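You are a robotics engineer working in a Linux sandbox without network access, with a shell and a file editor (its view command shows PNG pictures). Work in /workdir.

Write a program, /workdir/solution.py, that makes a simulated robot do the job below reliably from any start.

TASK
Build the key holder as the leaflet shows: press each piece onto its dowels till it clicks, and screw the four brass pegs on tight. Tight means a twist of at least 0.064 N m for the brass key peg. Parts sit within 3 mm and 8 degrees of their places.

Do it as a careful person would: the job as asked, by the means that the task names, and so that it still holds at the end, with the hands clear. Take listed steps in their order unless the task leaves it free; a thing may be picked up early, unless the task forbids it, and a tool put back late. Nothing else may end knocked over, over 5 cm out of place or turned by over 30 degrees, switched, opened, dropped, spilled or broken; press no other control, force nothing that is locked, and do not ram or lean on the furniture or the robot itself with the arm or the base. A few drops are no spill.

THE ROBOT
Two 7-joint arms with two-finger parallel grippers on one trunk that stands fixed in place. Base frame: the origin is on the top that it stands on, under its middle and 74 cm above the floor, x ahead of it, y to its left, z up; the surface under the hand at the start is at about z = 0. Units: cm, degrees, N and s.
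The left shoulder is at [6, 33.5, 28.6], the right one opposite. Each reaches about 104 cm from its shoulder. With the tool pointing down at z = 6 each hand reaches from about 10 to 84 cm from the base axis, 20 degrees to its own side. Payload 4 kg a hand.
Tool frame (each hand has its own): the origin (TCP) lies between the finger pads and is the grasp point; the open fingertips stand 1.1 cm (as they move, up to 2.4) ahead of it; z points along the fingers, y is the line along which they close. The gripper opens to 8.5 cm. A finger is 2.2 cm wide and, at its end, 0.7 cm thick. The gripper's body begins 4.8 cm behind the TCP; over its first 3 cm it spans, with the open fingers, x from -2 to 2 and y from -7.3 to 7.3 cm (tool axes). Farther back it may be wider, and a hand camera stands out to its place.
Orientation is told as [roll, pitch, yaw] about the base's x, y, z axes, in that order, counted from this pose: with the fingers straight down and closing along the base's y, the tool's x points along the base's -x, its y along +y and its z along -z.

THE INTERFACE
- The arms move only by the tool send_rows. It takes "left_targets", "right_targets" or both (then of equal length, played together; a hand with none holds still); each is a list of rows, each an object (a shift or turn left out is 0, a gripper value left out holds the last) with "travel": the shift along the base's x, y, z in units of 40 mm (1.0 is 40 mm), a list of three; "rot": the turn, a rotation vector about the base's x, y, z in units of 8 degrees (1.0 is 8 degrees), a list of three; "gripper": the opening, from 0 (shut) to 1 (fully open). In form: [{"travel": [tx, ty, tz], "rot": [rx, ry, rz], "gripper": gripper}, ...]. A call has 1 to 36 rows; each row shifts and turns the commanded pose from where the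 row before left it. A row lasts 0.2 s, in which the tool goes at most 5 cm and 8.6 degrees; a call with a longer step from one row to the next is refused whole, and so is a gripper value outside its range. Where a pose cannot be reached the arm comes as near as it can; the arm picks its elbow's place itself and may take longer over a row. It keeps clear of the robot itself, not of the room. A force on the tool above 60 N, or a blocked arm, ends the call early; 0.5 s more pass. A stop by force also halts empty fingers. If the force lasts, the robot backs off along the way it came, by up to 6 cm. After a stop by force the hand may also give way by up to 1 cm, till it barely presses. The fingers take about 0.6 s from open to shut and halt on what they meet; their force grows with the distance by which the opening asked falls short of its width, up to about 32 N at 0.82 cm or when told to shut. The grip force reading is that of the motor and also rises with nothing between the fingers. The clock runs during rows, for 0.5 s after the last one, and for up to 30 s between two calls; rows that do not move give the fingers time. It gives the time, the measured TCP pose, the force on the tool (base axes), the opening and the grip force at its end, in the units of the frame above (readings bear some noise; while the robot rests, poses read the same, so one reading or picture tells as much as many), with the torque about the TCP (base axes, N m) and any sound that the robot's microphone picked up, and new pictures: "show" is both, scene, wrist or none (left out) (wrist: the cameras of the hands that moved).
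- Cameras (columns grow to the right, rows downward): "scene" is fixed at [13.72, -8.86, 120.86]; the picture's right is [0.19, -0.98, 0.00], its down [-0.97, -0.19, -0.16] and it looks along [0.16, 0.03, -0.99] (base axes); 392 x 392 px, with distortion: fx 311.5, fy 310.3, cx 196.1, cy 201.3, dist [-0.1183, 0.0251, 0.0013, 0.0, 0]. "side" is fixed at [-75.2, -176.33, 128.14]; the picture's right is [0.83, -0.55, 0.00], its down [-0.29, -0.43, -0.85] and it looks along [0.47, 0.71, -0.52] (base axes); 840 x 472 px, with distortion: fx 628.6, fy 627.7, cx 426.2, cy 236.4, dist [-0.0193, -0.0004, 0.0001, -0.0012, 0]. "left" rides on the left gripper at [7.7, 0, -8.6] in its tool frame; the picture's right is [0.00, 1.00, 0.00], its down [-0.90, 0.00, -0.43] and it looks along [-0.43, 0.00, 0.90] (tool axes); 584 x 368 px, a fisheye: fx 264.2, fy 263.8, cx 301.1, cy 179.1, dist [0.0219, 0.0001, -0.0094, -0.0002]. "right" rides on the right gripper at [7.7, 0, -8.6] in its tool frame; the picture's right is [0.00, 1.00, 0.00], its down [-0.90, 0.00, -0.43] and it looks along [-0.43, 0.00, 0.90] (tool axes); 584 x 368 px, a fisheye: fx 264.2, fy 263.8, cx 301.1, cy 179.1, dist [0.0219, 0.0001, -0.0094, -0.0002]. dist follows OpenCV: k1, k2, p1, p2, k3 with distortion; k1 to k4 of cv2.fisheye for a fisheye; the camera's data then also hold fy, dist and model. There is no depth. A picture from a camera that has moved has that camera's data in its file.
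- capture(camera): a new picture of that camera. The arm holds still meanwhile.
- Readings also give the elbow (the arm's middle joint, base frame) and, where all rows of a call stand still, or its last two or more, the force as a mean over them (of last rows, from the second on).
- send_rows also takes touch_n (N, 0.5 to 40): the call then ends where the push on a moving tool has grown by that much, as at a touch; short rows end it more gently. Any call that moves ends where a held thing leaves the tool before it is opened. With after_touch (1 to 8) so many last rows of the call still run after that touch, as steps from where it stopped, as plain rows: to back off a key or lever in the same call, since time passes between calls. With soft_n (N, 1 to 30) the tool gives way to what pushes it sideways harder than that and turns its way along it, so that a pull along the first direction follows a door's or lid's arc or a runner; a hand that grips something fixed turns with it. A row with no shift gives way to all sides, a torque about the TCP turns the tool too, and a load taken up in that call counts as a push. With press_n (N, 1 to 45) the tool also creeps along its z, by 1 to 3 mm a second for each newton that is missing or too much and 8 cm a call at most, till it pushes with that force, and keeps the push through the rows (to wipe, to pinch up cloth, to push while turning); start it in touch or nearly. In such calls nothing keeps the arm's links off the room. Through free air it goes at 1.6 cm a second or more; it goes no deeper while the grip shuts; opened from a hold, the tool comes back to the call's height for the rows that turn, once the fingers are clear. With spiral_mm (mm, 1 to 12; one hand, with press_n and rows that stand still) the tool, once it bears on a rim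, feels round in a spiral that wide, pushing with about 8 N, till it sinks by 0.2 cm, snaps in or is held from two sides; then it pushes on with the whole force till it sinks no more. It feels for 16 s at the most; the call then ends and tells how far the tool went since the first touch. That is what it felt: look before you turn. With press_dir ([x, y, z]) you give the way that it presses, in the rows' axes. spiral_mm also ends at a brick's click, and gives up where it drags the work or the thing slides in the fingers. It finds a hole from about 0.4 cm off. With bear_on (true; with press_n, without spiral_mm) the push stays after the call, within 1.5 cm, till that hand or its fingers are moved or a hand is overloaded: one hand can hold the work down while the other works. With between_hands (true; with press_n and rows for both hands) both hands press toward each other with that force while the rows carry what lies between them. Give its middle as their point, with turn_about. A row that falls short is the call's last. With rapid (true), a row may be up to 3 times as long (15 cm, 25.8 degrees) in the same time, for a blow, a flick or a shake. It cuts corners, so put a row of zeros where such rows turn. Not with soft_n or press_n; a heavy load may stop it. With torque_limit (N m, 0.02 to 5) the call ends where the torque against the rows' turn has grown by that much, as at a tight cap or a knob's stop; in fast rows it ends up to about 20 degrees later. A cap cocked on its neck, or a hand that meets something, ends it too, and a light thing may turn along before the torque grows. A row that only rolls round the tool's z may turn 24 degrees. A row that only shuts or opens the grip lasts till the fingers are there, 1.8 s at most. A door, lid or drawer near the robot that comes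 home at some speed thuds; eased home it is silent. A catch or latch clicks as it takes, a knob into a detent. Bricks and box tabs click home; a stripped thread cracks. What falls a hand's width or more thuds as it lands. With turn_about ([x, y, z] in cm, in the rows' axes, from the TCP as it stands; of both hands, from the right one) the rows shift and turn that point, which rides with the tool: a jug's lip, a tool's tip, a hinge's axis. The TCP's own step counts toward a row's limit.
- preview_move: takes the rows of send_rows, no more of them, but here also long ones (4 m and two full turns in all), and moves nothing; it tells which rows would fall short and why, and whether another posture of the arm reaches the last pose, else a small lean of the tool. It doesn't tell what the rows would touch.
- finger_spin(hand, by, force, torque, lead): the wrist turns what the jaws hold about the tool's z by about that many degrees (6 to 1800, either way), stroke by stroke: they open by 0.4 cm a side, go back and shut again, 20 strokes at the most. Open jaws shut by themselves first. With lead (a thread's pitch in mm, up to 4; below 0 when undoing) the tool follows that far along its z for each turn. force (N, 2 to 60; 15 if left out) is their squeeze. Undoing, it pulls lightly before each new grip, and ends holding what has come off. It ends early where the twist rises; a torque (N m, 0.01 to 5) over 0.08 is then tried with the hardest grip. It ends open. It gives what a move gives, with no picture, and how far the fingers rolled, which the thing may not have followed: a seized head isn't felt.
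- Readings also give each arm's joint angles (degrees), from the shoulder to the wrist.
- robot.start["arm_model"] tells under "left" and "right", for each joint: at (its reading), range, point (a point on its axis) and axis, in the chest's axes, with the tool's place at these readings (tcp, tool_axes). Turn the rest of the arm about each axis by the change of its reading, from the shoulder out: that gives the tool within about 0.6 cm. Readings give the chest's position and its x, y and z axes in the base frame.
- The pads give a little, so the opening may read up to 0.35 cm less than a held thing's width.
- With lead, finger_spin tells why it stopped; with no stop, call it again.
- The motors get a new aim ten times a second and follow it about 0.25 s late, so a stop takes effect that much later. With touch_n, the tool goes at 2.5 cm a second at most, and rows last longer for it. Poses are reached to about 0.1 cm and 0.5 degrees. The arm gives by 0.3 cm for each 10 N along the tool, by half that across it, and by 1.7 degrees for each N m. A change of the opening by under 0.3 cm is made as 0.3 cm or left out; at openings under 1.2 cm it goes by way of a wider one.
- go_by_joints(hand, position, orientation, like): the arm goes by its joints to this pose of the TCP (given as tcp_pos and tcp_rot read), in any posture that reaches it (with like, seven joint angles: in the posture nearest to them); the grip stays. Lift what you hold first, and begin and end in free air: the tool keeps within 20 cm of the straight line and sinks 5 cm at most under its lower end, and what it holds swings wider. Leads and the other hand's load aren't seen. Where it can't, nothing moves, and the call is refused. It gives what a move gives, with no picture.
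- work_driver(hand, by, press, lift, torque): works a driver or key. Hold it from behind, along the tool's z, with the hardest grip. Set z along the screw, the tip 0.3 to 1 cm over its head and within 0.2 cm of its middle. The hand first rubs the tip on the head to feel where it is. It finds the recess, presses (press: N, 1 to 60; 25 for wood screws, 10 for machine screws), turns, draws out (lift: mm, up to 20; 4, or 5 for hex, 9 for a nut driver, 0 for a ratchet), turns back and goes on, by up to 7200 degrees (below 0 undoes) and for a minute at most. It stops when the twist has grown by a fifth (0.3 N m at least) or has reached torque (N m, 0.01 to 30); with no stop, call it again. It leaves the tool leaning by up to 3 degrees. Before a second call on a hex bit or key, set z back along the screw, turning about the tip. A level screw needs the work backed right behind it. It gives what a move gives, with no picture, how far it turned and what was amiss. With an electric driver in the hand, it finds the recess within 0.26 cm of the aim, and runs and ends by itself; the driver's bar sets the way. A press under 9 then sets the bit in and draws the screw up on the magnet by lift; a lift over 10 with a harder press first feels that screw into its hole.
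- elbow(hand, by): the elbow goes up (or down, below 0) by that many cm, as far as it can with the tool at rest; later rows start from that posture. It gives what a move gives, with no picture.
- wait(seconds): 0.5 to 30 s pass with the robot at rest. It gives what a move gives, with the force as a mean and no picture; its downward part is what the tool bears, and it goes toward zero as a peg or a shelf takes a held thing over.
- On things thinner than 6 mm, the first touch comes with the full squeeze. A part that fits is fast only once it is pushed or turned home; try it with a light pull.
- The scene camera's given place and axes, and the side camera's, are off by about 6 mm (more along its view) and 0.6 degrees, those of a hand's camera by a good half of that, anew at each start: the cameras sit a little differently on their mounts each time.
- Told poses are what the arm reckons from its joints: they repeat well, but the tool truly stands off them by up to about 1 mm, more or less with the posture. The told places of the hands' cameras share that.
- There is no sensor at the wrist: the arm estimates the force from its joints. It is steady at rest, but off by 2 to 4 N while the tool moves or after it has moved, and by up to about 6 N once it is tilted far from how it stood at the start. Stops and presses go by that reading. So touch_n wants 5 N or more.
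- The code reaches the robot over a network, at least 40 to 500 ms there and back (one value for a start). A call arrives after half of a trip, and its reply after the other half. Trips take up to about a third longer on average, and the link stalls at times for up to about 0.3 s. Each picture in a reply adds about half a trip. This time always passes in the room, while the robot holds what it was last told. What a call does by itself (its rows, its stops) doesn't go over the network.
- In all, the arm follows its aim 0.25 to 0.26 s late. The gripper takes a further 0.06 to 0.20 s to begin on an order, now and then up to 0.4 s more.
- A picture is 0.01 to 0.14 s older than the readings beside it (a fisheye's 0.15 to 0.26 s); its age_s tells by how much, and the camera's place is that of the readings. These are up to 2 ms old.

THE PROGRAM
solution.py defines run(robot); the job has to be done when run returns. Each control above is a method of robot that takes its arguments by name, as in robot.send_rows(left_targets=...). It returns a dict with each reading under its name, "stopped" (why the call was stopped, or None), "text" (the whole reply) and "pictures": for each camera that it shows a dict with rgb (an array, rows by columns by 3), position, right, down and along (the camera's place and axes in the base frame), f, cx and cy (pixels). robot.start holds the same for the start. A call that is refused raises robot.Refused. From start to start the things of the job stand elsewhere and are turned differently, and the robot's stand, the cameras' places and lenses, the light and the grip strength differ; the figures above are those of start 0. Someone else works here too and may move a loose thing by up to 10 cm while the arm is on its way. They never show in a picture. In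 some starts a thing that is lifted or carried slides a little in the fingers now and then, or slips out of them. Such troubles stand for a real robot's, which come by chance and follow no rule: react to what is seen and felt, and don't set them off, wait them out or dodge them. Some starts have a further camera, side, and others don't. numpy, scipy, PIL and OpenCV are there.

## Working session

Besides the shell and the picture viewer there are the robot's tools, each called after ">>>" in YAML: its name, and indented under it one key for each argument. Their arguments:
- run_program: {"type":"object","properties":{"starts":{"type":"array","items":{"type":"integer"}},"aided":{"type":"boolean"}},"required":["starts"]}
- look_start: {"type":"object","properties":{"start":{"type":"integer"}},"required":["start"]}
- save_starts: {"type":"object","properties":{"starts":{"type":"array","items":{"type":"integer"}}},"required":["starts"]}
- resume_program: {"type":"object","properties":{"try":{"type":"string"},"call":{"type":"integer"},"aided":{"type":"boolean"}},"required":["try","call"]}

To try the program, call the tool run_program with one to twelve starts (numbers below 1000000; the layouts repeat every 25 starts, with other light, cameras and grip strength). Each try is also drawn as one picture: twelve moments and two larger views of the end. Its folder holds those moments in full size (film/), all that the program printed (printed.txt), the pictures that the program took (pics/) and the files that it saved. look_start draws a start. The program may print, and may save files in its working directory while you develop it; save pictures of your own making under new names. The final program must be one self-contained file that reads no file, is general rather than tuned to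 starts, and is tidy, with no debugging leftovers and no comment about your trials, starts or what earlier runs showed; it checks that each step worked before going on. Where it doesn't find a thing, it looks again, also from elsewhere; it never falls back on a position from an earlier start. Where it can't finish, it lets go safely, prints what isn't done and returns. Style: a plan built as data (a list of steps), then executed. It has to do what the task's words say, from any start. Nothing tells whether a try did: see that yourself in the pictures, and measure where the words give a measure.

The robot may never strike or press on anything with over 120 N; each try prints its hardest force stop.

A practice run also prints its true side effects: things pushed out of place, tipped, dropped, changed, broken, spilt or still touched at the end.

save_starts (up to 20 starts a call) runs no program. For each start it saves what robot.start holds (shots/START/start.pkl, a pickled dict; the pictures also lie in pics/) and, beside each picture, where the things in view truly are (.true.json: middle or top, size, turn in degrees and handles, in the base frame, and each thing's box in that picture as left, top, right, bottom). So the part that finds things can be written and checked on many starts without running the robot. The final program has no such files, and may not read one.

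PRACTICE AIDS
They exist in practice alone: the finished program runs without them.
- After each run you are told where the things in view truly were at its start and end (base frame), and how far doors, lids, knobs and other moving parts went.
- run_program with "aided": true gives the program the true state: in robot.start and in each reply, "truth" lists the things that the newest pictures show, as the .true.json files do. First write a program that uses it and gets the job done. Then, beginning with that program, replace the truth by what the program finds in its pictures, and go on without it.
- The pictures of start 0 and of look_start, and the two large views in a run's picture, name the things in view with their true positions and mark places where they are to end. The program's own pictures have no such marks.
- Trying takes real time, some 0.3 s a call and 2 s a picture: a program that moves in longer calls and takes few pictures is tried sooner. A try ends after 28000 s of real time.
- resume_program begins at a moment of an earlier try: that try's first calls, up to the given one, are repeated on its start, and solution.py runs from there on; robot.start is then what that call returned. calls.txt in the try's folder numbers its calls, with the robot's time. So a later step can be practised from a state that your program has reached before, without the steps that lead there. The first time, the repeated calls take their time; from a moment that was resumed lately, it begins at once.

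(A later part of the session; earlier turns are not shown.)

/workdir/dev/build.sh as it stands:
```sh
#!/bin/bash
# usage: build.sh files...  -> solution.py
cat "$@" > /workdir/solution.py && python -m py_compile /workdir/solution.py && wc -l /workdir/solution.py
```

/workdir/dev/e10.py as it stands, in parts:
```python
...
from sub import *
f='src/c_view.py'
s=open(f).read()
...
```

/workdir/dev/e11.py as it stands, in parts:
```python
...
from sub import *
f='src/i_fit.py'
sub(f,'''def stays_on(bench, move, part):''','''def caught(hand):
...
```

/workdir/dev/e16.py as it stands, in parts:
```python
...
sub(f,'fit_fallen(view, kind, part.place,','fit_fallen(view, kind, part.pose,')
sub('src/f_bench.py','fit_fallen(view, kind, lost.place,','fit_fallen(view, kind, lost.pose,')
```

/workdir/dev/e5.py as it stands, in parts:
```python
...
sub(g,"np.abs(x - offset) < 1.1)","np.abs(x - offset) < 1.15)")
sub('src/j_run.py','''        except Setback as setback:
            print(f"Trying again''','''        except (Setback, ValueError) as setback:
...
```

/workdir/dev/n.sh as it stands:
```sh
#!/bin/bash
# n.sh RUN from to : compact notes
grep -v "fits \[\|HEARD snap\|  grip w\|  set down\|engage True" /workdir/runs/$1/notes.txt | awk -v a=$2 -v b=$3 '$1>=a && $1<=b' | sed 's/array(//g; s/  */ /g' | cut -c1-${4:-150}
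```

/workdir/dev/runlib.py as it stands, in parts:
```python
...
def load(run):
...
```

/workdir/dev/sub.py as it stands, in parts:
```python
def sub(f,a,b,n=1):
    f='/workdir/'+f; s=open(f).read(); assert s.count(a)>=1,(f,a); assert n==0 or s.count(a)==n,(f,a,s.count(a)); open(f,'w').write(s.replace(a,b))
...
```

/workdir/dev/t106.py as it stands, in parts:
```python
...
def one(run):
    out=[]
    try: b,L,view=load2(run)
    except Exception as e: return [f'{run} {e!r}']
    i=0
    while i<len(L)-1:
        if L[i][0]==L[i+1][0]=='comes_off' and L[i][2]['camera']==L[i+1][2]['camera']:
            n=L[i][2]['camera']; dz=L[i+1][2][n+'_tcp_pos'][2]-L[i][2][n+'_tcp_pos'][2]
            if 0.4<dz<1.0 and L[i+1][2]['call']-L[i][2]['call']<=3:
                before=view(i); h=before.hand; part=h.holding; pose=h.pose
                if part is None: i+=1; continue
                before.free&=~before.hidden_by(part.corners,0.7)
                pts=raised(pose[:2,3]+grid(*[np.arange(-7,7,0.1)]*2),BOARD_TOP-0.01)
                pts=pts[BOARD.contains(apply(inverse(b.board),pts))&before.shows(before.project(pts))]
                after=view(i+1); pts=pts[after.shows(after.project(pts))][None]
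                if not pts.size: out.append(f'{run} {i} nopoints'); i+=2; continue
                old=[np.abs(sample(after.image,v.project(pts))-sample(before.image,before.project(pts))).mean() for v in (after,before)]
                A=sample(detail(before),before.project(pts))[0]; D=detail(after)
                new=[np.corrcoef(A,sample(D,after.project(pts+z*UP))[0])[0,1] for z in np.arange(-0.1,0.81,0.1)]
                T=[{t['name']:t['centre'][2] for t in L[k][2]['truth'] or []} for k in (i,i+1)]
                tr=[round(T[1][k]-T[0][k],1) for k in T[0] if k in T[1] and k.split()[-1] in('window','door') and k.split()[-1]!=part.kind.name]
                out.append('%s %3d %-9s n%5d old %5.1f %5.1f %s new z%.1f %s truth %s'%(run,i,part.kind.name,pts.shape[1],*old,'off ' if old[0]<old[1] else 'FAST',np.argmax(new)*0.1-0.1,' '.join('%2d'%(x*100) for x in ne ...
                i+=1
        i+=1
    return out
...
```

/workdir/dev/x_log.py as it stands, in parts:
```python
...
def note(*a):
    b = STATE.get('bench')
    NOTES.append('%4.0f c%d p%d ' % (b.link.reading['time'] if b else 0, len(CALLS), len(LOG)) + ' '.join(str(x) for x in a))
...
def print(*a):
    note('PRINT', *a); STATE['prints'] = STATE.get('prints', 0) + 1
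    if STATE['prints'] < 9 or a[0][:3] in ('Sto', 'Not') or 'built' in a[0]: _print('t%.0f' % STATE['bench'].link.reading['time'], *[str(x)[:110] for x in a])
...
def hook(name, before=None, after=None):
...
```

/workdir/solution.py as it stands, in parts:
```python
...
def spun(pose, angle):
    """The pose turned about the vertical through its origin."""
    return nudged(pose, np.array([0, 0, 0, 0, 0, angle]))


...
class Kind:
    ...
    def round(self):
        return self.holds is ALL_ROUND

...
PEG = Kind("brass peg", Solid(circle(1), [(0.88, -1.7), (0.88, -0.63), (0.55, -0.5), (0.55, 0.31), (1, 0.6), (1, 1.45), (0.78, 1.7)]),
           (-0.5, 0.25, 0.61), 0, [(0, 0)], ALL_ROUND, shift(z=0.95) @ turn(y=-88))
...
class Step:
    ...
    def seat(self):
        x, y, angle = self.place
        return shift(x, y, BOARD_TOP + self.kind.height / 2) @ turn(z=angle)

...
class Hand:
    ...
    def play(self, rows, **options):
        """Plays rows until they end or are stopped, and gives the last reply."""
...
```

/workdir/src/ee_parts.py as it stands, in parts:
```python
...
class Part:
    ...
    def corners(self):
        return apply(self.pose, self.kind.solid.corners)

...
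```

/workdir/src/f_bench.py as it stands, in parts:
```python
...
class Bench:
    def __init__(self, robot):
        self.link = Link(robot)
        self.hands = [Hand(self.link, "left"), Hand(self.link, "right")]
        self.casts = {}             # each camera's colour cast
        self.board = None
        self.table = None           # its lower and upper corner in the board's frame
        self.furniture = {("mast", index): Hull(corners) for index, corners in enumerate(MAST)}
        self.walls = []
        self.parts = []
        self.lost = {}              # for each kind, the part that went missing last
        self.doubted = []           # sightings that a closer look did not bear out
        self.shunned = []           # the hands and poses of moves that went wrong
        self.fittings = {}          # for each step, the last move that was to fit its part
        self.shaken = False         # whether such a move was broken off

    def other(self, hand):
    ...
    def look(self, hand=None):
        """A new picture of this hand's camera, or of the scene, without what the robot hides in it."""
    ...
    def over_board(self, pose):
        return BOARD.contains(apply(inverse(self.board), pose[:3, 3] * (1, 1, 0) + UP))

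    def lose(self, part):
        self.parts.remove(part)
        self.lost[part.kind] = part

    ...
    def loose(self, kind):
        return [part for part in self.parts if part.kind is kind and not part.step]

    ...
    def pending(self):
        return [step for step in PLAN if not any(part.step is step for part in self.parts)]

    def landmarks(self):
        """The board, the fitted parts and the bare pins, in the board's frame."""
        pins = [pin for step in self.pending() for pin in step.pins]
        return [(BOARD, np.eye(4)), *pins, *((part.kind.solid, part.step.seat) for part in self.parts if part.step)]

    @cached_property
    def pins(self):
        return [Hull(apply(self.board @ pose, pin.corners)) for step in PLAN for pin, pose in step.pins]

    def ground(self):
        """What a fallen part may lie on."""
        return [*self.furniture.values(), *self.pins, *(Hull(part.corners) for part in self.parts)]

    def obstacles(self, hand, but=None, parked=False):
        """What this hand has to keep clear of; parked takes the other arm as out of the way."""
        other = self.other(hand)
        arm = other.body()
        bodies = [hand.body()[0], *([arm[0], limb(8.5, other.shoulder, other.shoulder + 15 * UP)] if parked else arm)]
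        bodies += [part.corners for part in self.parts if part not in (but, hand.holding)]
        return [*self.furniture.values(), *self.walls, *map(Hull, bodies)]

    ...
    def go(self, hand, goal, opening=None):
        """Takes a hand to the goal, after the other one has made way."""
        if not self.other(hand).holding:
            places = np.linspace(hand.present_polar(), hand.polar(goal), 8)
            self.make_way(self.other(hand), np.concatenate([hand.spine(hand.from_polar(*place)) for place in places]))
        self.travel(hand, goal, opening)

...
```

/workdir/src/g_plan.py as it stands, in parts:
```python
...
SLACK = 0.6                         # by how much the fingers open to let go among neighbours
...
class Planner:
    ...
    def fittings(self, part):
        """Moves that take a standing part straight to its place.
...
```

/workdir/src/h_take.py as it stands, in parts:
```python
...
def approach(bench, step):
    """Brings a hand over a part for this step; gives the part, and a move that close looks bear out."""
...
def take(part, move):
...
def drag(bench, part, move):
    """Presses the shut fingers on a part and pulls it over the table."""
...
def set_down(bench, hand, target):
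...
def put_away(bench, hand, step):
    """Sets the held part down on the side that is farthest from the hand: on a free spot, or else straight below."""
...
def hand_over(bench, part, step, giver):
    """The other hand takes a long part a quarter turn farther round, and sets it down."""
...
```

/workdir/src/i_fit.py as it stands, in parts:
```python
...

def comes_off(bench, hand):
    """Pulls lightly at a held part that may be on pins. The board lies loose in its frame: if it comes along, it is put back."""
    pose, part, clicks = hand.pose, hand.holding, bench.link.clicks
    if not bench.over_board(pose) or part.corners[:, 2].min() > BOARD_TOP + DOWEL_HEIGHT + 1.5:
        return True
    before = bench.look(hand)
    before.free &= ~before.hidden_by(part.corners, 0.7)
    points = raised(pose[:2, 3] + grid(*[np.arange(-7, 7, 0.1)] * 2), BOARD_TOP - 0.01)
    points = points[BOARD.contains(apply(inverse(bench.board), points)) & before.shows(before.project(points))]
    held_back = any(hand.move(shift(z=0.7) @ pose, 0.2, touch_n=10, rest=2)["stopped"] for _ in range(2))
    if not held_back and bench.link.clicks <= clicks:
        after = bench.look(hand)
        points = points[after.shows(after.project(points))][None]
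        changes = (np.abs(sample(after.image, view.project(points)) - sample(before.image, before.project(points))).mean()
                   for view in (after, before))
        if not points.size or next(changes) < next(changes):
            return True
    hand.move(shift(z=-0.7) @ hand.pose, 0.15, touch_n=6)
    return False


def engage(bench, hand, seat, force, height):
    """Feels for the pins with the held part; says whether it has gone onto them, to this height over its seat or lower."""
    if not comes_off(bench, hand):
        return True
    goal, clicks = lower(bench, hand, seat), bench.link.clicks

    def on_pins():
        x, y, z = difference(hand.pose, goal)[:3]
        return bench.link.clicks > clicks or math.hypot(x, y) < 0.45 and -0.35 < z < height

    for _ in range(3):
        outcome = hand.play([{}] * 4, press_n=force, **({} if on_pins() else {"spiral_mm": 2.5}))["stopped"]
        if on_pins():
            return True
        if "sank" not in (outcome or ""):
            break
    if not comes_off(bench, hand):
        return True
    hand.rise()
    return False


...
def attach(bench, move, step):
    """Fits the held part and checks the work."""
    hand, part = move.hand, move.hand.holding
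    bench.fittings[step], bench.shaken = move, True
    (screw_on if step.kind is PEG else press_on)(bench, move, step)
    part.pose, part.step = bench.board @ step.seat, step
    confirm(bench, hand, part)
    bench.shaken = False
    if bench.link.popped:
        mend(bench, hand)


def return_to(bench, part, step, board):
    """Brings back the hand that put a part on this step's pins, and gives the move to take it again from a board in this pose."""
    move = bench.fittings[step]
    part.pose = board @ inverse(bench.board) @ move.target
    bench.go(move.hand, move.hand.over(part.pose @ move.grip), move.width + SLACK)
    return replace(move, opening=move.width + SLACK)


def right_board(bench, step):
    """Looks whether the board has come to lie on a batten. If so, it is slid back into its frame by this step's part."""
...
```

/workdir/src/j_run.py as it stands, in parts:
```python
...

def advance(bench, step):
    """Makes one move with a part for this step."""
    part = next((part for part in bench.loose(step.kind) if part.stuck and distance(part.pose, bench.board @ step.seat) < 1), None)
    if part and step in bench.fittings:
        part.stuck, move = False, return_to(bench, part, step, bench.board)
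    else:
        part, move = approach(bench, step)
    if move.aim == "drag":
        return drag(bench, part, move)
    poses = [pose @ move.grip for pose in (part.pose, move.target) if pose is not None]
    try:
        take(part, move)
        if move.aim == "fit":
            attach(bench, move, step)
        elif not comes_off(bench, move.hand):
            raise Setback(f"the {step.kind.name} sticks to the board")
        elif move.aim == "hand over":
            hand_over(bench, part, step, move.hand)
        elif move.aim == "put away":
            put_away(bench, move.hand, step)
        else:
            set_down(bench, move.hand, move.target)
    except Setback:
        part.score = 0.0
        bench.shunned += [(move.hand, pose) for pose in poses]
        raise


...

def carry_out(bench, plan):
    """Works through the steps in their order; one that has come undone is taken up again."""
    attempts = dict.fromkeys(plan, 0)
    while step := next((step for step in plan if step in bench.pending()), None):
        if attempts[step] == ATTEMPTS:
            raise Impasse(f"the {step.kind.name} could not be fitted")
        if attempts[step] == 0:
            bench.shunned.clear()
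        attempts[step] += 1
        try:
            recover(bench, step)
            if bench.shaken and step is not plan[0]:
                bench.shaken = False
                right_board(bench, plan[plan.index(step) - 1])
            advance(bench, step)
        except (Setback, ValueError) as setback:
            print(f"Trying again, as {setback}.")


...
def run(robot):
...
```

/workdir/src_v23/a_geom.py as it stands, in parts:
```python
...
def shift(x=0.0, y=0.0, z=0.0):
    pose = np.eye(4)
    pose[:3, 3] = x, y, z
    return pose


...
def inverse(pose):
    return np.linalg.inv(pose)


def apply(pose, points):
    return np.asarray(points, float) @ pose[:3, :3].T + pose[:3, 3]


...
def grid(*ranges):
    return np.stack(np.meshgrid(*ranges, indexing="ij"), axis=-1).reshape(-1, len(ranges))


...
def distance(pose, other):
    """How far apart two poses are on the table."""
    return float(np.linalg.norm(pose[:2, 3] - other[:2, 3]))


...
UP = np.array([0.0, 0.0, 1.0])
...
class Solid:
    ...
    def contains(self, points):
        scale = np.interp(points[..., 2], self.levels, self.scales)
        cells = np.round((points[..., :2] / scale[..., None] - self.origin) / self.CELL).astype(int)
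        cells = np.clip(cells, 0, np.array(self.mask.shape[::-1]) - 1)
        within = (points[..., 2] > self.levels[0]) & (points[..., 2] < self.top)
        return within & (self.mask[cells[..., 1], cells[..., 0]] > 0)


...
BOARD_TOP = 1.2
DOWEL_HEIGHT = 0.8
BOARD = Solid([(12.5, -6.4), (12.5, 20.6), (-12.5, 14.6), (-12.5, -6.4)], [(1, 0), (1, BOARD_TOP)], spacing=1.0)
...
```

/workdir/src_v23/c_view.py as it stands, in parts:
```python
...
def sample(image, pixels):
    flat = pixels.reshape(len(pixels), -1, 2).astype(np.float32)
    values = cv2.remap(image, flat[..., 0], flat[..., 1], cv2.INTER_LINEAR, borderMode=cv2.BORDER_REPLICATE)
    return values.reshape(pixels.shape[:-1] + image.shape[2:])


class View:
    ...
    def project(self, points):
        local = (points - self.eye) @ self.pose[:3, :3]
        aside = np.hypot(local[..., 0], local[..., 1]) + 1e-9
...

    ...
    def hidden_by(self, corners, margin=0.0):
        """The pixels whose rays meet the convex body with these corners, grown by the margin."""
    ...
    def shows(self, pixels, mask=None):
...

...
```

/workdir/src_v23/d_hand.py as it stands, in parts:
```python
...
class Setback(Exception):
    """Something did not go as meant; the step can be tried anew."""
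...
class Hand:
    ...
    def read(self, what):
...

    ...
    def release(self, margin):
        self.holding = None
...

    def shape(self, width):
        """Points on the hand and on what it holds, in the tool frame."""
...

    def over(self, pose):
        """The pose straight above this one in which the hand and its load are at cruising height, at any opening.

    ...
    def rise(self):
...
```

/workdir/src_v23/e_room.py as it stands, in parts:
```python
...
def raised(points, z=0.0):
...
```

```bash
cd /workdir && cp -r src src_v24a && cat dev/sub.py && python - <<'E'
import sys; sys.path.insert(0,'dev')
from sub import sub
s=open('src/i_fit.py').read()
s=s[:s.index('\n\ndef return_to(')]
a=s.index('def comes_off('); b=s.index('def engage(')
s=s[:a]+'''def board_rise(bench, before, after, around):
    """How far the board round this point has risen from one picture to the other, going by its grain and what is on it."""
    points = raised(around[:2] + grid(*[np.arange(-7, 7, 0.1)] * 2), BOARD_TOP - 0.01)
    points = points[BOARD.contains(apply(inverse(bench.board), points))]
    points = points[before.shows(before.project(points)) & after.shows(after.project(points))][None]
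    if not points.size:
        return 0.0
    grain = sample(before.detail, before.project(points))
    return max(np.arange(-0.1, 0.85, 0.1), key=lambda z: (grain * sample(after.detail, after.project(points + z * UP))).sum())


def comes_off(bench, hand):
    """Pulls lightly at a held part that may be on pins. The board lies loose in its frame: if it comes along, it is put back."""
    pose, part, clicks = hand.pose, hand.holding, bench.link.clicks
    if not bench.over_board(pose) or part.corners[:, 2].min() > BOARD_TOP + DOWEL_HEIGHT + 1.5:
        return True
    before = bench.look(hand)
    before.free &= ~before.hidden_by(part.corners, 0.7)
    held_back = any(hand.move(shift(z=0.7) @ pose, 0.2, touch_n=10, rest=2)["stopped"] for _ in range(2))
    if not held_back and bench.link.clicks <= clicks and board_rise(bench, before, bench.look(hand), pose[:3, 3]) < 0.25:
        return True
    hand.move(shift(z=-0.7) @ hand.pose, 0.15, touch_n=6)
    return False


def leave_if_stuck(bench, hand):
    """Lets the held part go if it does not come off the board."""
    if hand.holding and not comes_off(bench, hand):
        hand.holding.fallen = hand.holding.stuck = True
        hand.release(SLACK)


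'''+s[b:]
open('src/i_fit.py','w').write(s)
sub('src/i_fit.py','''    bench.fittings[step], bench.shaken = move, True
''','''    bench.fittings[step] = move
''')
sub('src/i_fit.py','''    bench.shaken = False
''','')
sub('src/f_bench.py','''        self.shaken = False         # whether such a move was broken off
''','')
sub('src/c_view.py','''    @cached_property
    def edges(self):''','''    @cached_property
    def detail(self):
        """Where the picture is lighter or darker than close by, whatever its exposure."""
        logs = np.log(self.image.mean(axis=2) + 25)
        return np.tanh((logs - cv2.GaussianBlur(logs, (0, 0), 3)) / 0.03)

    @cached_property
    def edges(self):''')
s=open('src/j_run.py').read()
a=s.index('def advance('); b=s.index('def carry_out(')
s=s[:a]+'''def next_move(bench, step):
    """Brings a hand over a part for this step, and gives both the part and the move. One that is stuck on its pins comes first."""
    move = bench.fittings.get(step)
    for part in bench.loose(step.kind):
        if move and part.stuck and distance(part.pose, move.target) < 1:
            part.pose, part.stuck = move.target.copy(), False
            bench.go(move.hand, move.hand.over(part.pose @ move.grip), move.width + SLACK)
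            return part, replace(move, opening=move.width + SLACK)
    return approach(bench, step)


def advance(bench, step):
    """Makes one move with a part for this step."""
    part, move = next_move(bench, step)
    if move.aim == "drag":
        return drag(bench, part, move)
    poses = [pose @ move.grip for pose in (part.pose, move.target) if pose is not None]
    try:
        take(part, move)
        if move.aim == "fit":
            return attach(bench, move, step)
        leave_if_stuck(bench, move.hand)
        if part.stuck:
            raise Setback(f"the {step.kind.name} sticks to the board")
        if move.aim == "hand over":
            hand_over(bench, part, step, move.hand)
        elif move.aim == "put away":
            put_away(bench, move.hand, step)
        else:
            set_down(bench, move.hand, move.target)
    except Setback:
        part.score = 0.0
        bench.shunned += [(move.hand, pose) for pose in poses]
        raise


def recover(bench, step):
    """Leaves both hands empty and clear of the work."""
    for hand in bench.hands:
        if hand.holding and hand.width < 0.5:
            hand.holding.fallen = True
            bench.lose(hand.holding)
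            hand.holding = None
        leave_if_stuck(bench, hand)
        hand.rise()
        if hand.holding:
            put_away(bench, hand, step)


'''+s[b:]
open('src/j_run.py','w').write(s)
sub('src/j_run.py','''            if bench.shaken and step is not plan[0]:
                bench.shaken = False
                right_board(bench, plan[plan.index(step) - 1])
''','')
E
cd dev && export OMP_NUM_THREADS=1 OPENBLAS_NUM_THREADS=1 && python - <<'E'
s=open('t106.py').read()
s=s.replace("A=sample(detail(before),before.project(pts))[0]; D=detail(after)","A=sample(before.detail,before.project(pts))[0]; D=after.detail")
s=s.replace("np.corrcoef(A,sample(D,after.project(pts+z*UP))[0])[0,1]","(A*sample(D,after.project(pts+z*UP))[0]).mean()/(A*A).mean()")
s=s.replace("'%s %3d %-9s n%5d old %5.1f %5.1f %s new z%.1f %s truth %s'%(run,i,part.kind.name,pts.shape[1],*old,","'%s %3d %-6s rise %.1f %s new z%.1f %s'%(run[:14],i,part.kind.name[:6],board_rise(b,before,after,pose[:3,3]),").replace(",' '.join('%2d'%(x*100) for x in new),tr))",",' '.join('%2d'%(x*100) for x in new)))")
open('t107.py','w').write(s)
E
python t107.py | awk '{print $5, $6}' | sort | uniq -c; python t107.py | grep "3019 *30 \|start17\|rise 0.[1-4]"
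```

```text
def sub(f,a,b,n=1):
    f='/workdir/'+f; s=open(f).read(); assert s.count(a)>=1,(f,a); assert n==0 or s.count(a)==n,(f,a,s.count(a)); open(f,'w').write(s.replace(a,b))
def between(f,a,b,new):
    f='/workdir/'+f; s=open(f).read(); i=s.index(a); j=s.index(b,i) if b else len(s); open(f,'w').write(s[:i]+new+s[j:])
     18 -0.1 off
     22 0.0 off
      4 0.1 off
     10 0.5 FAST
      8 0.6 FAST
     13 0.7 FAST
      1 0.7 off
     13 0.8 FAST
032_start33  24 window rise 0.1 off  new z0.1 82 87 87 82 72 61 50 39 27 18
043_start2017  24 window rise 0.1 off  new z0.1 82 86 87 84 79 71 62 52 42 32
043_start2079  32 brass  rise 0.1 off  new z0.1 79 86 87 78 64 46 32 18  7  0
049_start17  22 window rise 0.6 FAST new z0.6 29 33 40 46 53 59 63 63 59 51
049_start17  24 window rise 0.7 FAST new z0.7 24 27 31 36 41 47 54 61 65 65
049_start17  26 window rise 0.7 FAST new z0.7  5  8 13 19 27 37 50 61 65 64
049_start17  28 window rise 0.7 FAST new z0.7 10 15 22 29 37 47 57 66 67 59
049_start17  38 door   rise 0.8 FAST new z0.8 -1  3 10 18 28 39 50 59 65 66
049_start17  40 door   rise 0.7 off  new z0.7  5 12 20 29 40 50 59 64 65 59
049_start3019  30 door   rise 0.0 off  new z0.0 81 83 80 72 63 52 42 30 17  1
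049_start3019 229 water  rise 0.1 off  new z0.1 51 60 61 52 40 28 17  6  0 -2
```

```bash
cd /workdir && cat > dev/e_stuck.py <<'E'

import random
RND = random.Random()
_engage2 = engage
DONE = set()
def engage(bench, hand, seat, force, height):
    r = _engage2(bench, hand, seat, force, height)
    key = tuple(np.round(seat[:2, 3]))
    if r and key not in DONE and RND.random() < P_STUCK:
        DONE.add(key); part = hand.holding
        if part.kind is PEG: hand.move(spun(hand.pose, -RND.choice((3, 10, 28))))
        else: hand.play([{}] * 6, press_n=20)
        if RND.random() < 0.4:
            note('TEST let go on pins', part.kind.name); hand.release(SLACK); part.fallen = True; bench.lose(part)
        else: note('TEST setback on pins', part.kind.name)
        raise Setback('TEST')
    return r
P_STUCK = 0.3
E
cat >> dev/x_log.py <<'E'
hook('board_rise', after=lambda r, p0, *a: note('  rise %.1f' % r))
E
dev/build.sh src/[a-y]*.py dev/x_log.py dev/e_stuck.py; python -c "import ast;ast.parse(open('solution.py').read())"
```

```text
2504 /workdir/solution.py
```

>>> run_program:
  starts: [3022,17,3019]
  aided: true

```text
start 3022: the program ran to its end; ended at 2710 s after 1105 calls; force stops 0; side effects: none; picture: runs/050_start3022/film.png
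truly, at the start (base frame, cm): miniature ledge middle [16.1, 13.5, 1.6], turned 0.0 degrees; miniature roof middle [25.5, -24.0, 2.0], turned -14.0 degrees; miniature shelf middle [21.7, 23.7, 0.7], turned -78.0 degrees; miniature stove middle [37.1, 15.2, 1.1], turned -123.0 degrees; miniature pot middle [42.9, 26.9, 1.0], turned -53.0 degrees; miniature mortar middle [39.3, 40.5, 1.1], turned -120.0 degrees; miniature pestle middle [26.9, 23.6, 0.9], turned 9.0 degrees; miniature door middle [6.8, 41.6, 0.8], turned 81.0 degrees; miniature window middle [34.5, -55.9, 0.8], turned 140.0 degrees; miniature water jar middle [46.4, -38.7, 1.0], turned -13.0 degrees; miniature cheese middle [31.9, -44.6, 0.9], turned 106.0 degrees; miniature sieve middle [31.4, -36.3, 0.8], turned 137.0 degrees; brass key peg middle [25.7, -43.3, 1.0], turned 96.0 degrees; brass key peg middle [15.3, -52.9, 1.0], turned -47.0 degrees; brass key peg middle [19.7, -42.5, 1.0], turned 165.0 degrees; brass key peg middle [24.0, -37.6, 1.0], turned -65.0 degrees
truly, at the end (base frame, cm): miniature ledge middle [15.5, -4.0, 2.8], turned 90.0 degrees; miniature roof middle [32.3, -4.0, 3.2], turned 90.0 degrees; miniature shelf middle [24.8, 3.2, 2.5], turned -90.0 degrees; miniature stove middle [18.3, 3.8, 2.3], turned -90.0 degrees; miniature pot middle [21.6, 3.8, 2.2], turned -90.0 degrees; miniature mortar middle [18.5, -4.2, 2.3], turned -90.0 degrees; miniature pestle middle [23.7, -4.2, 2.1], turned 90.0 degrees; miniature door middle [20.5, -12.4, 2.0], turned -90.0 degrees; miniature window middle [29.1, -12.4, 2.0], turned -90.0 degrees; miniature water jar middle [27.5, 0.8, 2.2], turned -90.0 degrees; miniature cheese middle [26.9, 5.8, 2.1], turned 140.0 degrees; miniature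 sieve middle [29.3, -5.4, 2.0], turned -180.0 degrees; brass key peg middle [11.3, -6.9, 2.9], turned -72.0 degrees; brass key peg middle [11.3, -12.9, 2.9], turned -157.0 degrees; brass key peg middle [11.3, -0.9, 2.9], turned -59.0 degrees; brass key peg middle [11.4, 5.1, 2.9], turned 161.0 degrees
t56 Looking from elsewhere: the right hand finds no free way.
t79 Looking from elsewhere: the left hand finds no free way.
t192 Trying again, as TEST.
t296 Trying again, as the left hand did not get there: stopped in row 6 (left hand): the arm was blocked (arm near 
t1013 Trying again, as TEST.
t1066 Trying again, as the brass peg sticks to the board.
t1340 Trying again, as TEST.
t1584 Trying again, as TEST.
t2710 The key holder is built.
clicks 12
CHECK all good

start 17: the program ran to its end; ended at 1834 s after 899 calls; force stops 0; side effects: none; picture: runs/050_start17/film.png
truly, at the start (base frame, cm): miniature ledge middle [39.5, 21.5, 1.6], turned -15.0 degrees; miniature roof middle [35.5, -19.0, 2.0], turned -14.0 degrees; miniature shelf middle [38.3, 32.7, 0.7], turned -96.0 degrees; miniature stove middle [29.7, 44.5, 1.1], turned 6.0 degrees; miniature pot middle [20.6, 30.2, 1.0], turned -5.0 degrees; miniature mortar middle [20.8, 49.9, 1.1], turned -179.0 degrees; miniature pestle middle [40.6, 46.6, 0.9], turned 168.0 degrees; miniature door middle [28.3, 32.4, 0.8], turned -169.0 degrees; miniature window middle [49.1, -37.1, 0.8], turned 40.0 degrees; miniature water jar middle [42.6, -39.8, 1.0], turned -169.0 degrees; miniature cheese middle [23.7, -45.8, 0.9], turned -109.0 degrees; miniature sieve middle [12.9, -46.5, 0.8], turned 155.0 degrees; brass key peg middle [37.5, -33.9, 1.0], turned 178.0 degrees; brass key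 peg middle [13.1, -22.4, 1.0], turned -59.0 degrees; brass key peg middle [64.5, -28.9, 1.0], turned 72.0 degrees; brass key peg middle [28.5, -32.9, 1.0], turned 89.0 degrees
truly, at the end (base frame, cm): miniature ledge middle [25.5, 1.0, 2.8], turned -90.0 degrees; miniature roof middle [42.3, 0.9, 3.2], turned 90.0 degrees; miniature shelf middle [34.7, 8.1, 2.5], turned 89.0 degrees; miniature stove middle [28.2, 8.8, 2.3], turned -90.0 degrees; miniature pot middle [31.5, 8.7, 2.2], turned -90.0 degrees; miniature mortar middle [28.5, 0.8, 2.3], turned -90.0 degrees; miniature pestle middle [33.7, 0.7, 2.1], turned 90.0 degrees; miniature door middle [30.5, -7.5, 2.0], turned -90.0 degrees; miniature window middle [39.1, -7.5, 2.0], turned 90.0 degrees; miniature water jar middle [37.4, 5.7, 2.2], turned -90.0 degrees; miniature cheese middle [36.8, 10.7, 2.1], turned -78.0 degrees; miniature sieve middle [39.3, -0.5, 2.0], turned -89.0 degrees; brass key peg middle [21.3, -2.0, 2.9], turned -135.0 degrees; brass key peg middle [21.3, 10.0, 2.9], turned -120.0 degrees; brass key peg middle [21.3, -8.0, 2.9], turned -135.0 degrees; brass key peg middle [21.3, 4.0, 2.9], turned -119.0 degrees
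t228 Trying again, as TEST.
t261 Trying again, as the door sticks to the board.
t609 Trying again, as TEST.
t988 Trying again, as TEST.
t1185 Trying again, as TEST.
t1234 Trying again, as the sieve sticks to the board.
t1834 The key holder is built.
clicks 12
CHECK all good

start 3019: the program ran to its end; ended at 2480 s after 1150 calls; force stops 0; side effects: none; picture: runs/050_start3019/film.png
truly, at the start (base frame, cm): miniature ledge middle [29.5, 21.9, 1.6], turned -7.0 degrees; miniature roof middle [35.5, -19.0, 2.0], turned -14.0 degrees; miniature shelf middle [22.1, 32.9, 0.7], turned 115.0 degrees; miniature stove middle [36.0, 45.7, 1.1], turned -103.0 degrees; miniature pot middle [29.4, 30.4, 1.0], turned -56.0 degrees; miniature mortar middle [54.9, 53.0, 1.1], turned 1.0 degrees; miniature pestle middle [48.7, 28.8, 0.9], turned -54.0 degrees; miniature door middle [26.6, 53.1, 0.8], turned 115.0 degrees; miniature window middle [32.5, -47.3, 0.8], turned -105.0 degrees; miniature water jar middle [39.5, -44.7, 1.0], turned -46.0 degrees; miniature cheese middle [18.6, -33.8, 0.9], turned -76.0 degrees; miniature sieve middle [51.9, -30.1, 0.8], turned -83.0 degrees; brass key peg middle [29.0, -53.0, 1.0], turned -176.0 degrees; brass key peg middle [41.5, -30.4, 1.0], turned 177.0 degrees; brass key peg middle [30.2, -37.1, 1.0], turned -85.0 degrees; brass key peg middle [28.9, -30.1, 1.0], turned -41.0 degrees
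truly, at the end (base frame, cm): miniature ledge middle [29.5, 21.9, 1.6], turned -7.0 degrees; miniature roof middle [35.5, -19.0, 2.0], turned -14.0 degrees; miniature shelf middle [22.1, 32.9, 0.7], turned 115.0 degrees; miniature stove middle [52.6, -30.1, 1.1], turned -90.0 degrees; miniature pot middle [32.2, 8.8, 2.7], turned -91.0 degrees; miniature mortar middle [29.1, 0.8, 2.7], turned -90.0 degrees; miniature pestle middle [34.3, 0.8, 2.7], turned -90.0 degrees; miniature door middle [31.1, -7.4, 2.5], turned 90.0 degrees; miniature window middle [39.7, -7.4, 2.9], turned 90.0 degrees; miniature water jar middle [39.5, -44.7, 1.0], turned -46.0 degrees; miniature cheese middle [18.6, -33.8, 0.9], turned -76.0 degrees; miniature sieve middle [39.9, -0.4, 2.9], turned -90.0 degrees; brass key peg middle [21.9, -8.0, 3.0], turned -116.0 degrees; brass key peg middle [21.9, 4.0, 3.0], turned -119.0 degrees; brass key peg middle [21.9, -2.0, 3.0], turned -135.0 degrees; brass key peg middle [21.9, 10.0, 3.0], turned -80.0 degrees
t38 Looking from elsewhere: the left hand finds no free way.
t215 Trying again, as TEST.
t249 Trying again, as the door sticks to the board.
t386 Trying again, as the brass peg slipped out of the fingers.
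t634 Trying again, as TEST.
t1294 Trying again, as TEST.
t1383 Trying again, as the stove slipped out of the fingers.
t1437 Trying again, as TEST.
t2463 Stopping, as the stove could not be fitted.
t2480 Not done: stove (page 3), roof (page 4), ledge (page 4), shelf (page 4), water jar (page 4), cheese (page 4).
clicks 6
CHECK ['window [0.61 0.04 0.9 ] 0', 'door [0.61 0.03 0.5 ] 0', 'brass peg [0.6  0.02 0.1 ] 0', 'brass peg [0.6  0.02 0.1 ] 0']
```

```bash
cd /workdir/dev && cp final_v23.py ../solution.py && export OMP_NUM_THREADS=1 OPENBLAS_NUM_THREADS=1 && python - <<'E'
import pickle
L=pickle.load(open('../runs/050_start3019/log.pkl','rb'))
last=None
for i,l in enumerate(L):
    w=[t['centre'] for t in l[2]['truth'] or [] if t['name'].split()[-1]=='window']
    if w and (last is None or max(abs(a-b) for a,b in zip(w[0],last))>0.25):
        print(i,round(l[2]['time']),l[0],w); last=w[0]
E
./n.sh 050_start3019 1280 1560 170
```

```text
0 0 get_bearings [[32.5, -47.3, 0.8]]
21 161 line_up [[39.2, -7.3, 3.2]]
22 180  [[39.1, -7.5, 2.0]]
28 246 comes_off [[39.2, -7.4, 2.7]]
29 265 comes_off [[39.1, -7.4, 2.0]]
30 268 comes_off [[39.2, -7.4, 2.8]]
31 318 comes_off [[39.2, -7.5, 2.0]]
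32 321 comes_off [[39.2, -7.5, 2.7]]
33 325  [[39.2, -7.5, 2.0]]
70 1310 comes_off [[39.2, -7.4, 3.4]]
71 1358 comes_off [[39.1, -7.4, 2.0]]
72 1362 comes_off [[39.1, -7.4, 3.0]]
82 1476 comes_off [[39.2, -7.4, 3.4]]
83 1494 comes_off [[39.2, -7.4, 2.8]]
84 1498 comes_off [[39.2, -7.4, 3.9]]
85 1506 comes_off [[39.7, -7.4, 2.8]]
86 1510 comes_off [[39.7, -7.4, 3.5]]
87 1531 comes_off [[39.7, -7.4, 2.9]]
1280 c534 p68 line_up held [ 0.05 0.16 -0. -0. -0. 0.46] miss [ 0.28 -0.11 2.17 0.54 0.48 -0.59]
1290 c542 p68 lower h0.06 F [-0.7, 0.1, 3.2]
1292 c543 p68 press {'press_n': 14} went [-0.03 0.01 0.11] -0.10 F [-2.9, 2.6, 14.6] 
1294 c544 p68 press {'press_n': 20} went [0. 0. 0.] -0.00 F [-4.1, 4.0, 19.4] 
1294 c544 p68 TEST setback on pins mortar
1294 c544 p68 PRINT Trying again, as TEST.
1296 c547 p69 comes_off False
1300 c551 p69 take mortar fit left at [28.5 0.77 2.3 ] r40 t234 l0 w3.80 -> [28.5 0.77 2.3 ] t234 c-1.8
1310 c558 p71 rise 0.8
1311 c559 p71 comes_off False
1313 c560 p71 press {'press_n': 20} went [-0.01 0.01 0.02] -0.00 F [-2.0, 2.1, 18.6] 
1323 c565 p71 caught True
1326 c567 p71 push_home mortar
1335 c572 p71 press {'press_n': 32} went [0.01 0.02 0.03] -0.00 F [-4.5, 6.4, 33.0] 
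1343 c577 p71 press {'press_n': 44} went [0. 0.04 0.03] 0.00 F [-5.7, 7.1, 43.7] 
1351 c582 p71 press {'press_n': 44} went [0.02 0.03 0.03] -0.10 F [-4.5, 8.8, 42.4] 
1353 c583 p71 take mortar fit left at [28.33 0.84 2.3 ] r40 t234 l0 w3.80 -> [28.5 0.77 2.3 ] t234 c-1.8
1362 c590 p73 rise 0.8
1364 c591 p73 comes_off False
1367 c594 p74 seated True 0.91/1.00 [-0.04 0. -0. -0. -0. -0.31]
1372 c597 p75 sight stove ('0.86', [-0. , -0.21, -0. ]), '')
1372 c597 p75 take stove fit left at [35.87 45.57 1.1 ] r32 t144 l0 w6.00 -> [28.2 8.77 2.3 ] t227 c-1.9
1378 c600 p75 comes_off True
1383 c603 p75 PRINT Trying again, as the stove slipped out of the fingers.
1383 c603 p75 search stove
1385 c606 p76 found 0.94 [37.27 28.05 0.93] 180
1395 c609 p77 holes True
1395 c609 p77 sight stove ('0.85', [-0.08, -0.07, 0.17]), '')
1407 c614 p78 sight stove ('0.83', [ 0.2 , 0.18, -0. ]), '')
1407 c614 p78 take stove fit right at [37.4 28.16 1.1 ] r69 t259 l0 w6.00 -> [28.2 8.77 2.3 ] t242 c1.3
1414 c617 p78 comes_off True
1420 c622 p79 line_up held [-0.11 -0.1 0. 0. -0. 0.16] miss [ 0.34 -0.05 2.23 -0.49 0.35 -0.42]
1432 c631 p79 lower h0.35 F [-0.4, 0.4, 1.7]
1433 c632 p79 press {'press_n': 14, 'spiral_mm': 2.5} went [-0.04 0.02 0.14] -0.09 F [-1.1, 1.1, -0.5] ): SANK
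1435 c633 p79 press {'press_n': 20} went [ 0.01 -0.01 0.01] -0.00 F [-4.0, -4.4, 18.4] 
1435 c633 p79 TEST let go on pins stove
1437 c634 p79 PRINT Trying again, as TEST.
1438 c635 p79 search stove
1441 c638 p80 found 0.96 [28.23 8.79 2.51] 177
1460 c643 p81 holes True
1460 c643 p81 sight stove ('0.76', [-0.13, -0.12, 0.14]), 'FALLEN tilt 3')
1460 c643 p81 take stove set down left at [28.1 8.66 2.65] r33 t229 l19 w6.00 -> [43.52 29.95 1.1 ] t185 c1.9
1476 c651 p83 rise 0.7
1478 c652 p83 comes_off False
1480 c653 p83 PRINT Trying again, as the stove sticks to the board.
1489 c658 p83 take stove fit right at [28.2 8.77 2.3 ] r47 t242 l0 w6.00 -> [28.2 8.77 2.3 ] t242 c1.3
1498 c665 p85 rise 0.8
1500 c666 p85 comes_off False
1501 c667 p85 press {'press_n': 20} went [-0.04 0.04 0.29] 0.10 F [-2.7, -5.1, 12.2] 
1506 c670 p85 caught False
1510 c674 p87 rise 0.7
1512 c675 p87 comes_off False
1513 c676 p87 HEARD pop
1514 c677 p87 push_home stove
1523 c682 p87 press {'press_n': 32} went [-0.03 -0. 0.16] -0.10 F [-4.9, -8.9, 32.9] 
1524 c683 p87 take stove fit right at [28.73 8.83 2.3 ] r48 t242 l1 w6.00 -> [28.2 8.77 2.3 ] t242 c1.3
1533 c689 p88 HEARD pop
1534 c691 p89 rise 0.0
1534 c691 p89 comes_off True
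1534 c691 p89 PRINT Trying again, as the stove does not click home.
1537 c695 p91 rise -0.1
1537 c695 p91 comes_off True
```

```bash
cd /workdir/dev && ./n.sh 050_start3022 262 330 200
```

```text
 262 c120 p23 press {'press_n': 44} went [-0. -0. 0.02] -0.00 F [-6.2, -5.8, 45.4] 
 264 c121 p23 take window fit right at [ 29.17 -12.44 2. ] r31 t131 l0 w4.20 -> [ 29.12 -12.45 2. ] t132 c-1.9
 277 c130 p25 rise 0.7
 280 c131 p25 comes_off False
 283 c134 p26 seated True 0.90/1.00 [ 0. -0.01 -0. -0. -0. 0.4 ]
 291 c137 p27 sight door ('0.83', [ 0.26, 0.14, -0. ]), '')
 296 c139 p27 PRINT Trying again, as the left hand did not get there: stopped in row 6 (left hand): the arm was blocked (arm near the robot's body); the commanded pose is now the measured one.
 296 c140 p27 PREVIEW left hand would fall short: row 1, 2, 3 (row 1: the arm would meet the robot's body; short by 0.2 cm and 4.0 degrees; no clear posture reaches the last pose from here)
 296 c141 p27 PREVIEW left hand would fall short: row 1, 2, 3, 4 (row 1: the arm would meet the robot's body; short by 2.2 cm and 12.0 degrees; no clear posture reaches the last pose from here)
 296 c142 p27 PREVIEW left hand would fall short: row 2, 3, 4 (row 2: the arm would meet the robot's body; short by 0.9 cm and 5.0 degrees; no clear posture reaches the last pose from here)
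 307 c145 p28 sight door ('0.80', [-0.15, -0.11, -0. ]), '')
 313 c148 p29 sight door ('0.85', [0.13, 0.12, 0. ]), '')
 313 c148 p29 drag door drag left at [ 6.79 41.5 0.8 ] r10 t226 l40 w0.00 -> [12.85 45. 0.8 ] t244 c6.9
 326 c152 p29 press {'press_n': 7, 'press_dir': [0, 0, -1]} went [-0.08 5.27 -4.38] -0.40 F [-1.5, 1.7, 5.8] 
```

```bash
cd /workdir && grep -n "BATTENS =" -A3 src/*.py; grep -n "^BOARD_TOP\|^DOWEL_HEIGHT\|^BOARD =\|^SLACK" src/*.py; python - <<'E'
import sys; sys.path.insert(0,'dev')
from sub import sub
sub('src/i_fit.py','''    held_back = any(hand.move(shift(z=0.7) @ pose, 0.2, touch_n=10, rest=2)["stopped"] for _ in range(2))
    if not held_back and bench.link.clicks <= clicks and board_rise(bench, before, bench.look(hand), pose[:3, 3]) < 0.25:
        return True
    hand.move(shift(z=-0.7) @ hand.pose, 0.15, touch_n=6)
    return False
''','''    for height in (0.3, 0.5, 0.7):
        held_back = hand.move(shift(z=height) @ pose, 0.2, touch_n=10, rest=2)["stopped"]
        if held_back or bench.link.clicks > clicks or board_rise(bench, before, bench.look(hand), pose[:3, 3]) > 0.22:
            hand.move(shift(z=-0.1) @ pose, 0.15, touch_n=6)
            return False
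    return True
''')
sub('src/i_fit.py','np.arange(-0.1, 0.85, 0.1)','np.arange(-0.1, 0.85, 0.05)')
E
sed -n '/^def board_rise/,/^def engage/p' src/i_fit.py
```

```text
src/a_geom.py:184:BATTENS = [apply(shift(x, y, 0.55) @ turn(z=angle), slab(rectangle(length, 1.6), 1.1).corners)
src/a_geom.py-185-           for x, y, angle, length in ((-13.3, 3.6, 90, 17), (13.3, 3.6, 90, 17), (0, -7.2, 0, 20), (-0.3, 18.4, 13.5, 16))]
src/a_geom.py:179:BOARD_TOP = 1.2
src/a_geom.py:180:DOWEL_HEIGHT = 0.8
src/a_geom.py:181:BOARD = Solid([(12.5, -6.4), (12.5, 20.6), (-12.5, 14.6), (-12.5, -6.4)], [(1, 0), (1, BOARD_TOP)], spacing=1.0)
src/g_plan.py:7:SLACK = 0.6                         # by how much the fingers open to let go among neighbours
def board_rise(bench, before, after, around):
    """How far the board round this point has risen from one picture to the other, going by its grain and what is on it."""
    points = raised(around[:2] + grid(*[np.arange(-7, 7, 0.1)] * 2), BOARD_TOP - 0.01)
    points = points[BOARD.contains(apply(inverse(bench.board), points))]
    points = points[before.shows(before.project(points)) & after.shows(after.project(points))][None]
    if not points.size:
        return 0.0
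    grain = sample(before.detail, before.project(points))
    return max(np.arange(-0.1, 0.85, 0.05), key=lambda z: (grain * sample(after.detail, after.project(points + z * UP))).sum())


def comes_off(bench, hand):
    """Pulls lightly at a held part that may be on pins. The board lies loose in its frame: if it comes along, it is put back."""
    pose, part, clicks = hand.pose, hand.holding, bench.link.clicks
    if not bench.over_board(pose) or part.corners[:, 2].min() > BOARD_TOP + DOWEL_HEIGHT + 1.5:
        return True
    before = bench.look(hand)
    before.free &= ~before.hidden_by(part.corners, 0.7)
    for height in (0.3, 0.5, 0.7):
        held_back = hand.move(shift(z=height) @ pose, 0.2, touch_n=10, rest=2)["stopped"]
        if held_back or bench.link.clicks > clicks or board_rise(bench, before, bench.look(hand), pose[:3, 3]) > 0.22:
            hand.move(shift(z=-0.1) @ pose, 0.15, touch_n=6)
            return False
    return True


def leave_if_stuck(bench, hand):
    """Lets the held part go if it does not come off the board."""
    if hand.holding and not comes_off(bench, hand):
        hand.holding.fallen = hand.holding.stuck = True
        hand.release(SLACK)


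def engage(bench, hand, seat, force, height):
```

```bash
cd /workdir && rm -rf src_v24b && cp -r src src_v24b && sed -i 's/P_STUCK = 0.3/P_STUCK = 0.45/' dev/e_stuck.py && dev/build.sh src/[a-y]*.py dev/x_log.py dev/e_stuck.py; python -c "import ast;ast.parse(open('solution.py').read())"
```

```text
2505 /workdir/solution.py
```

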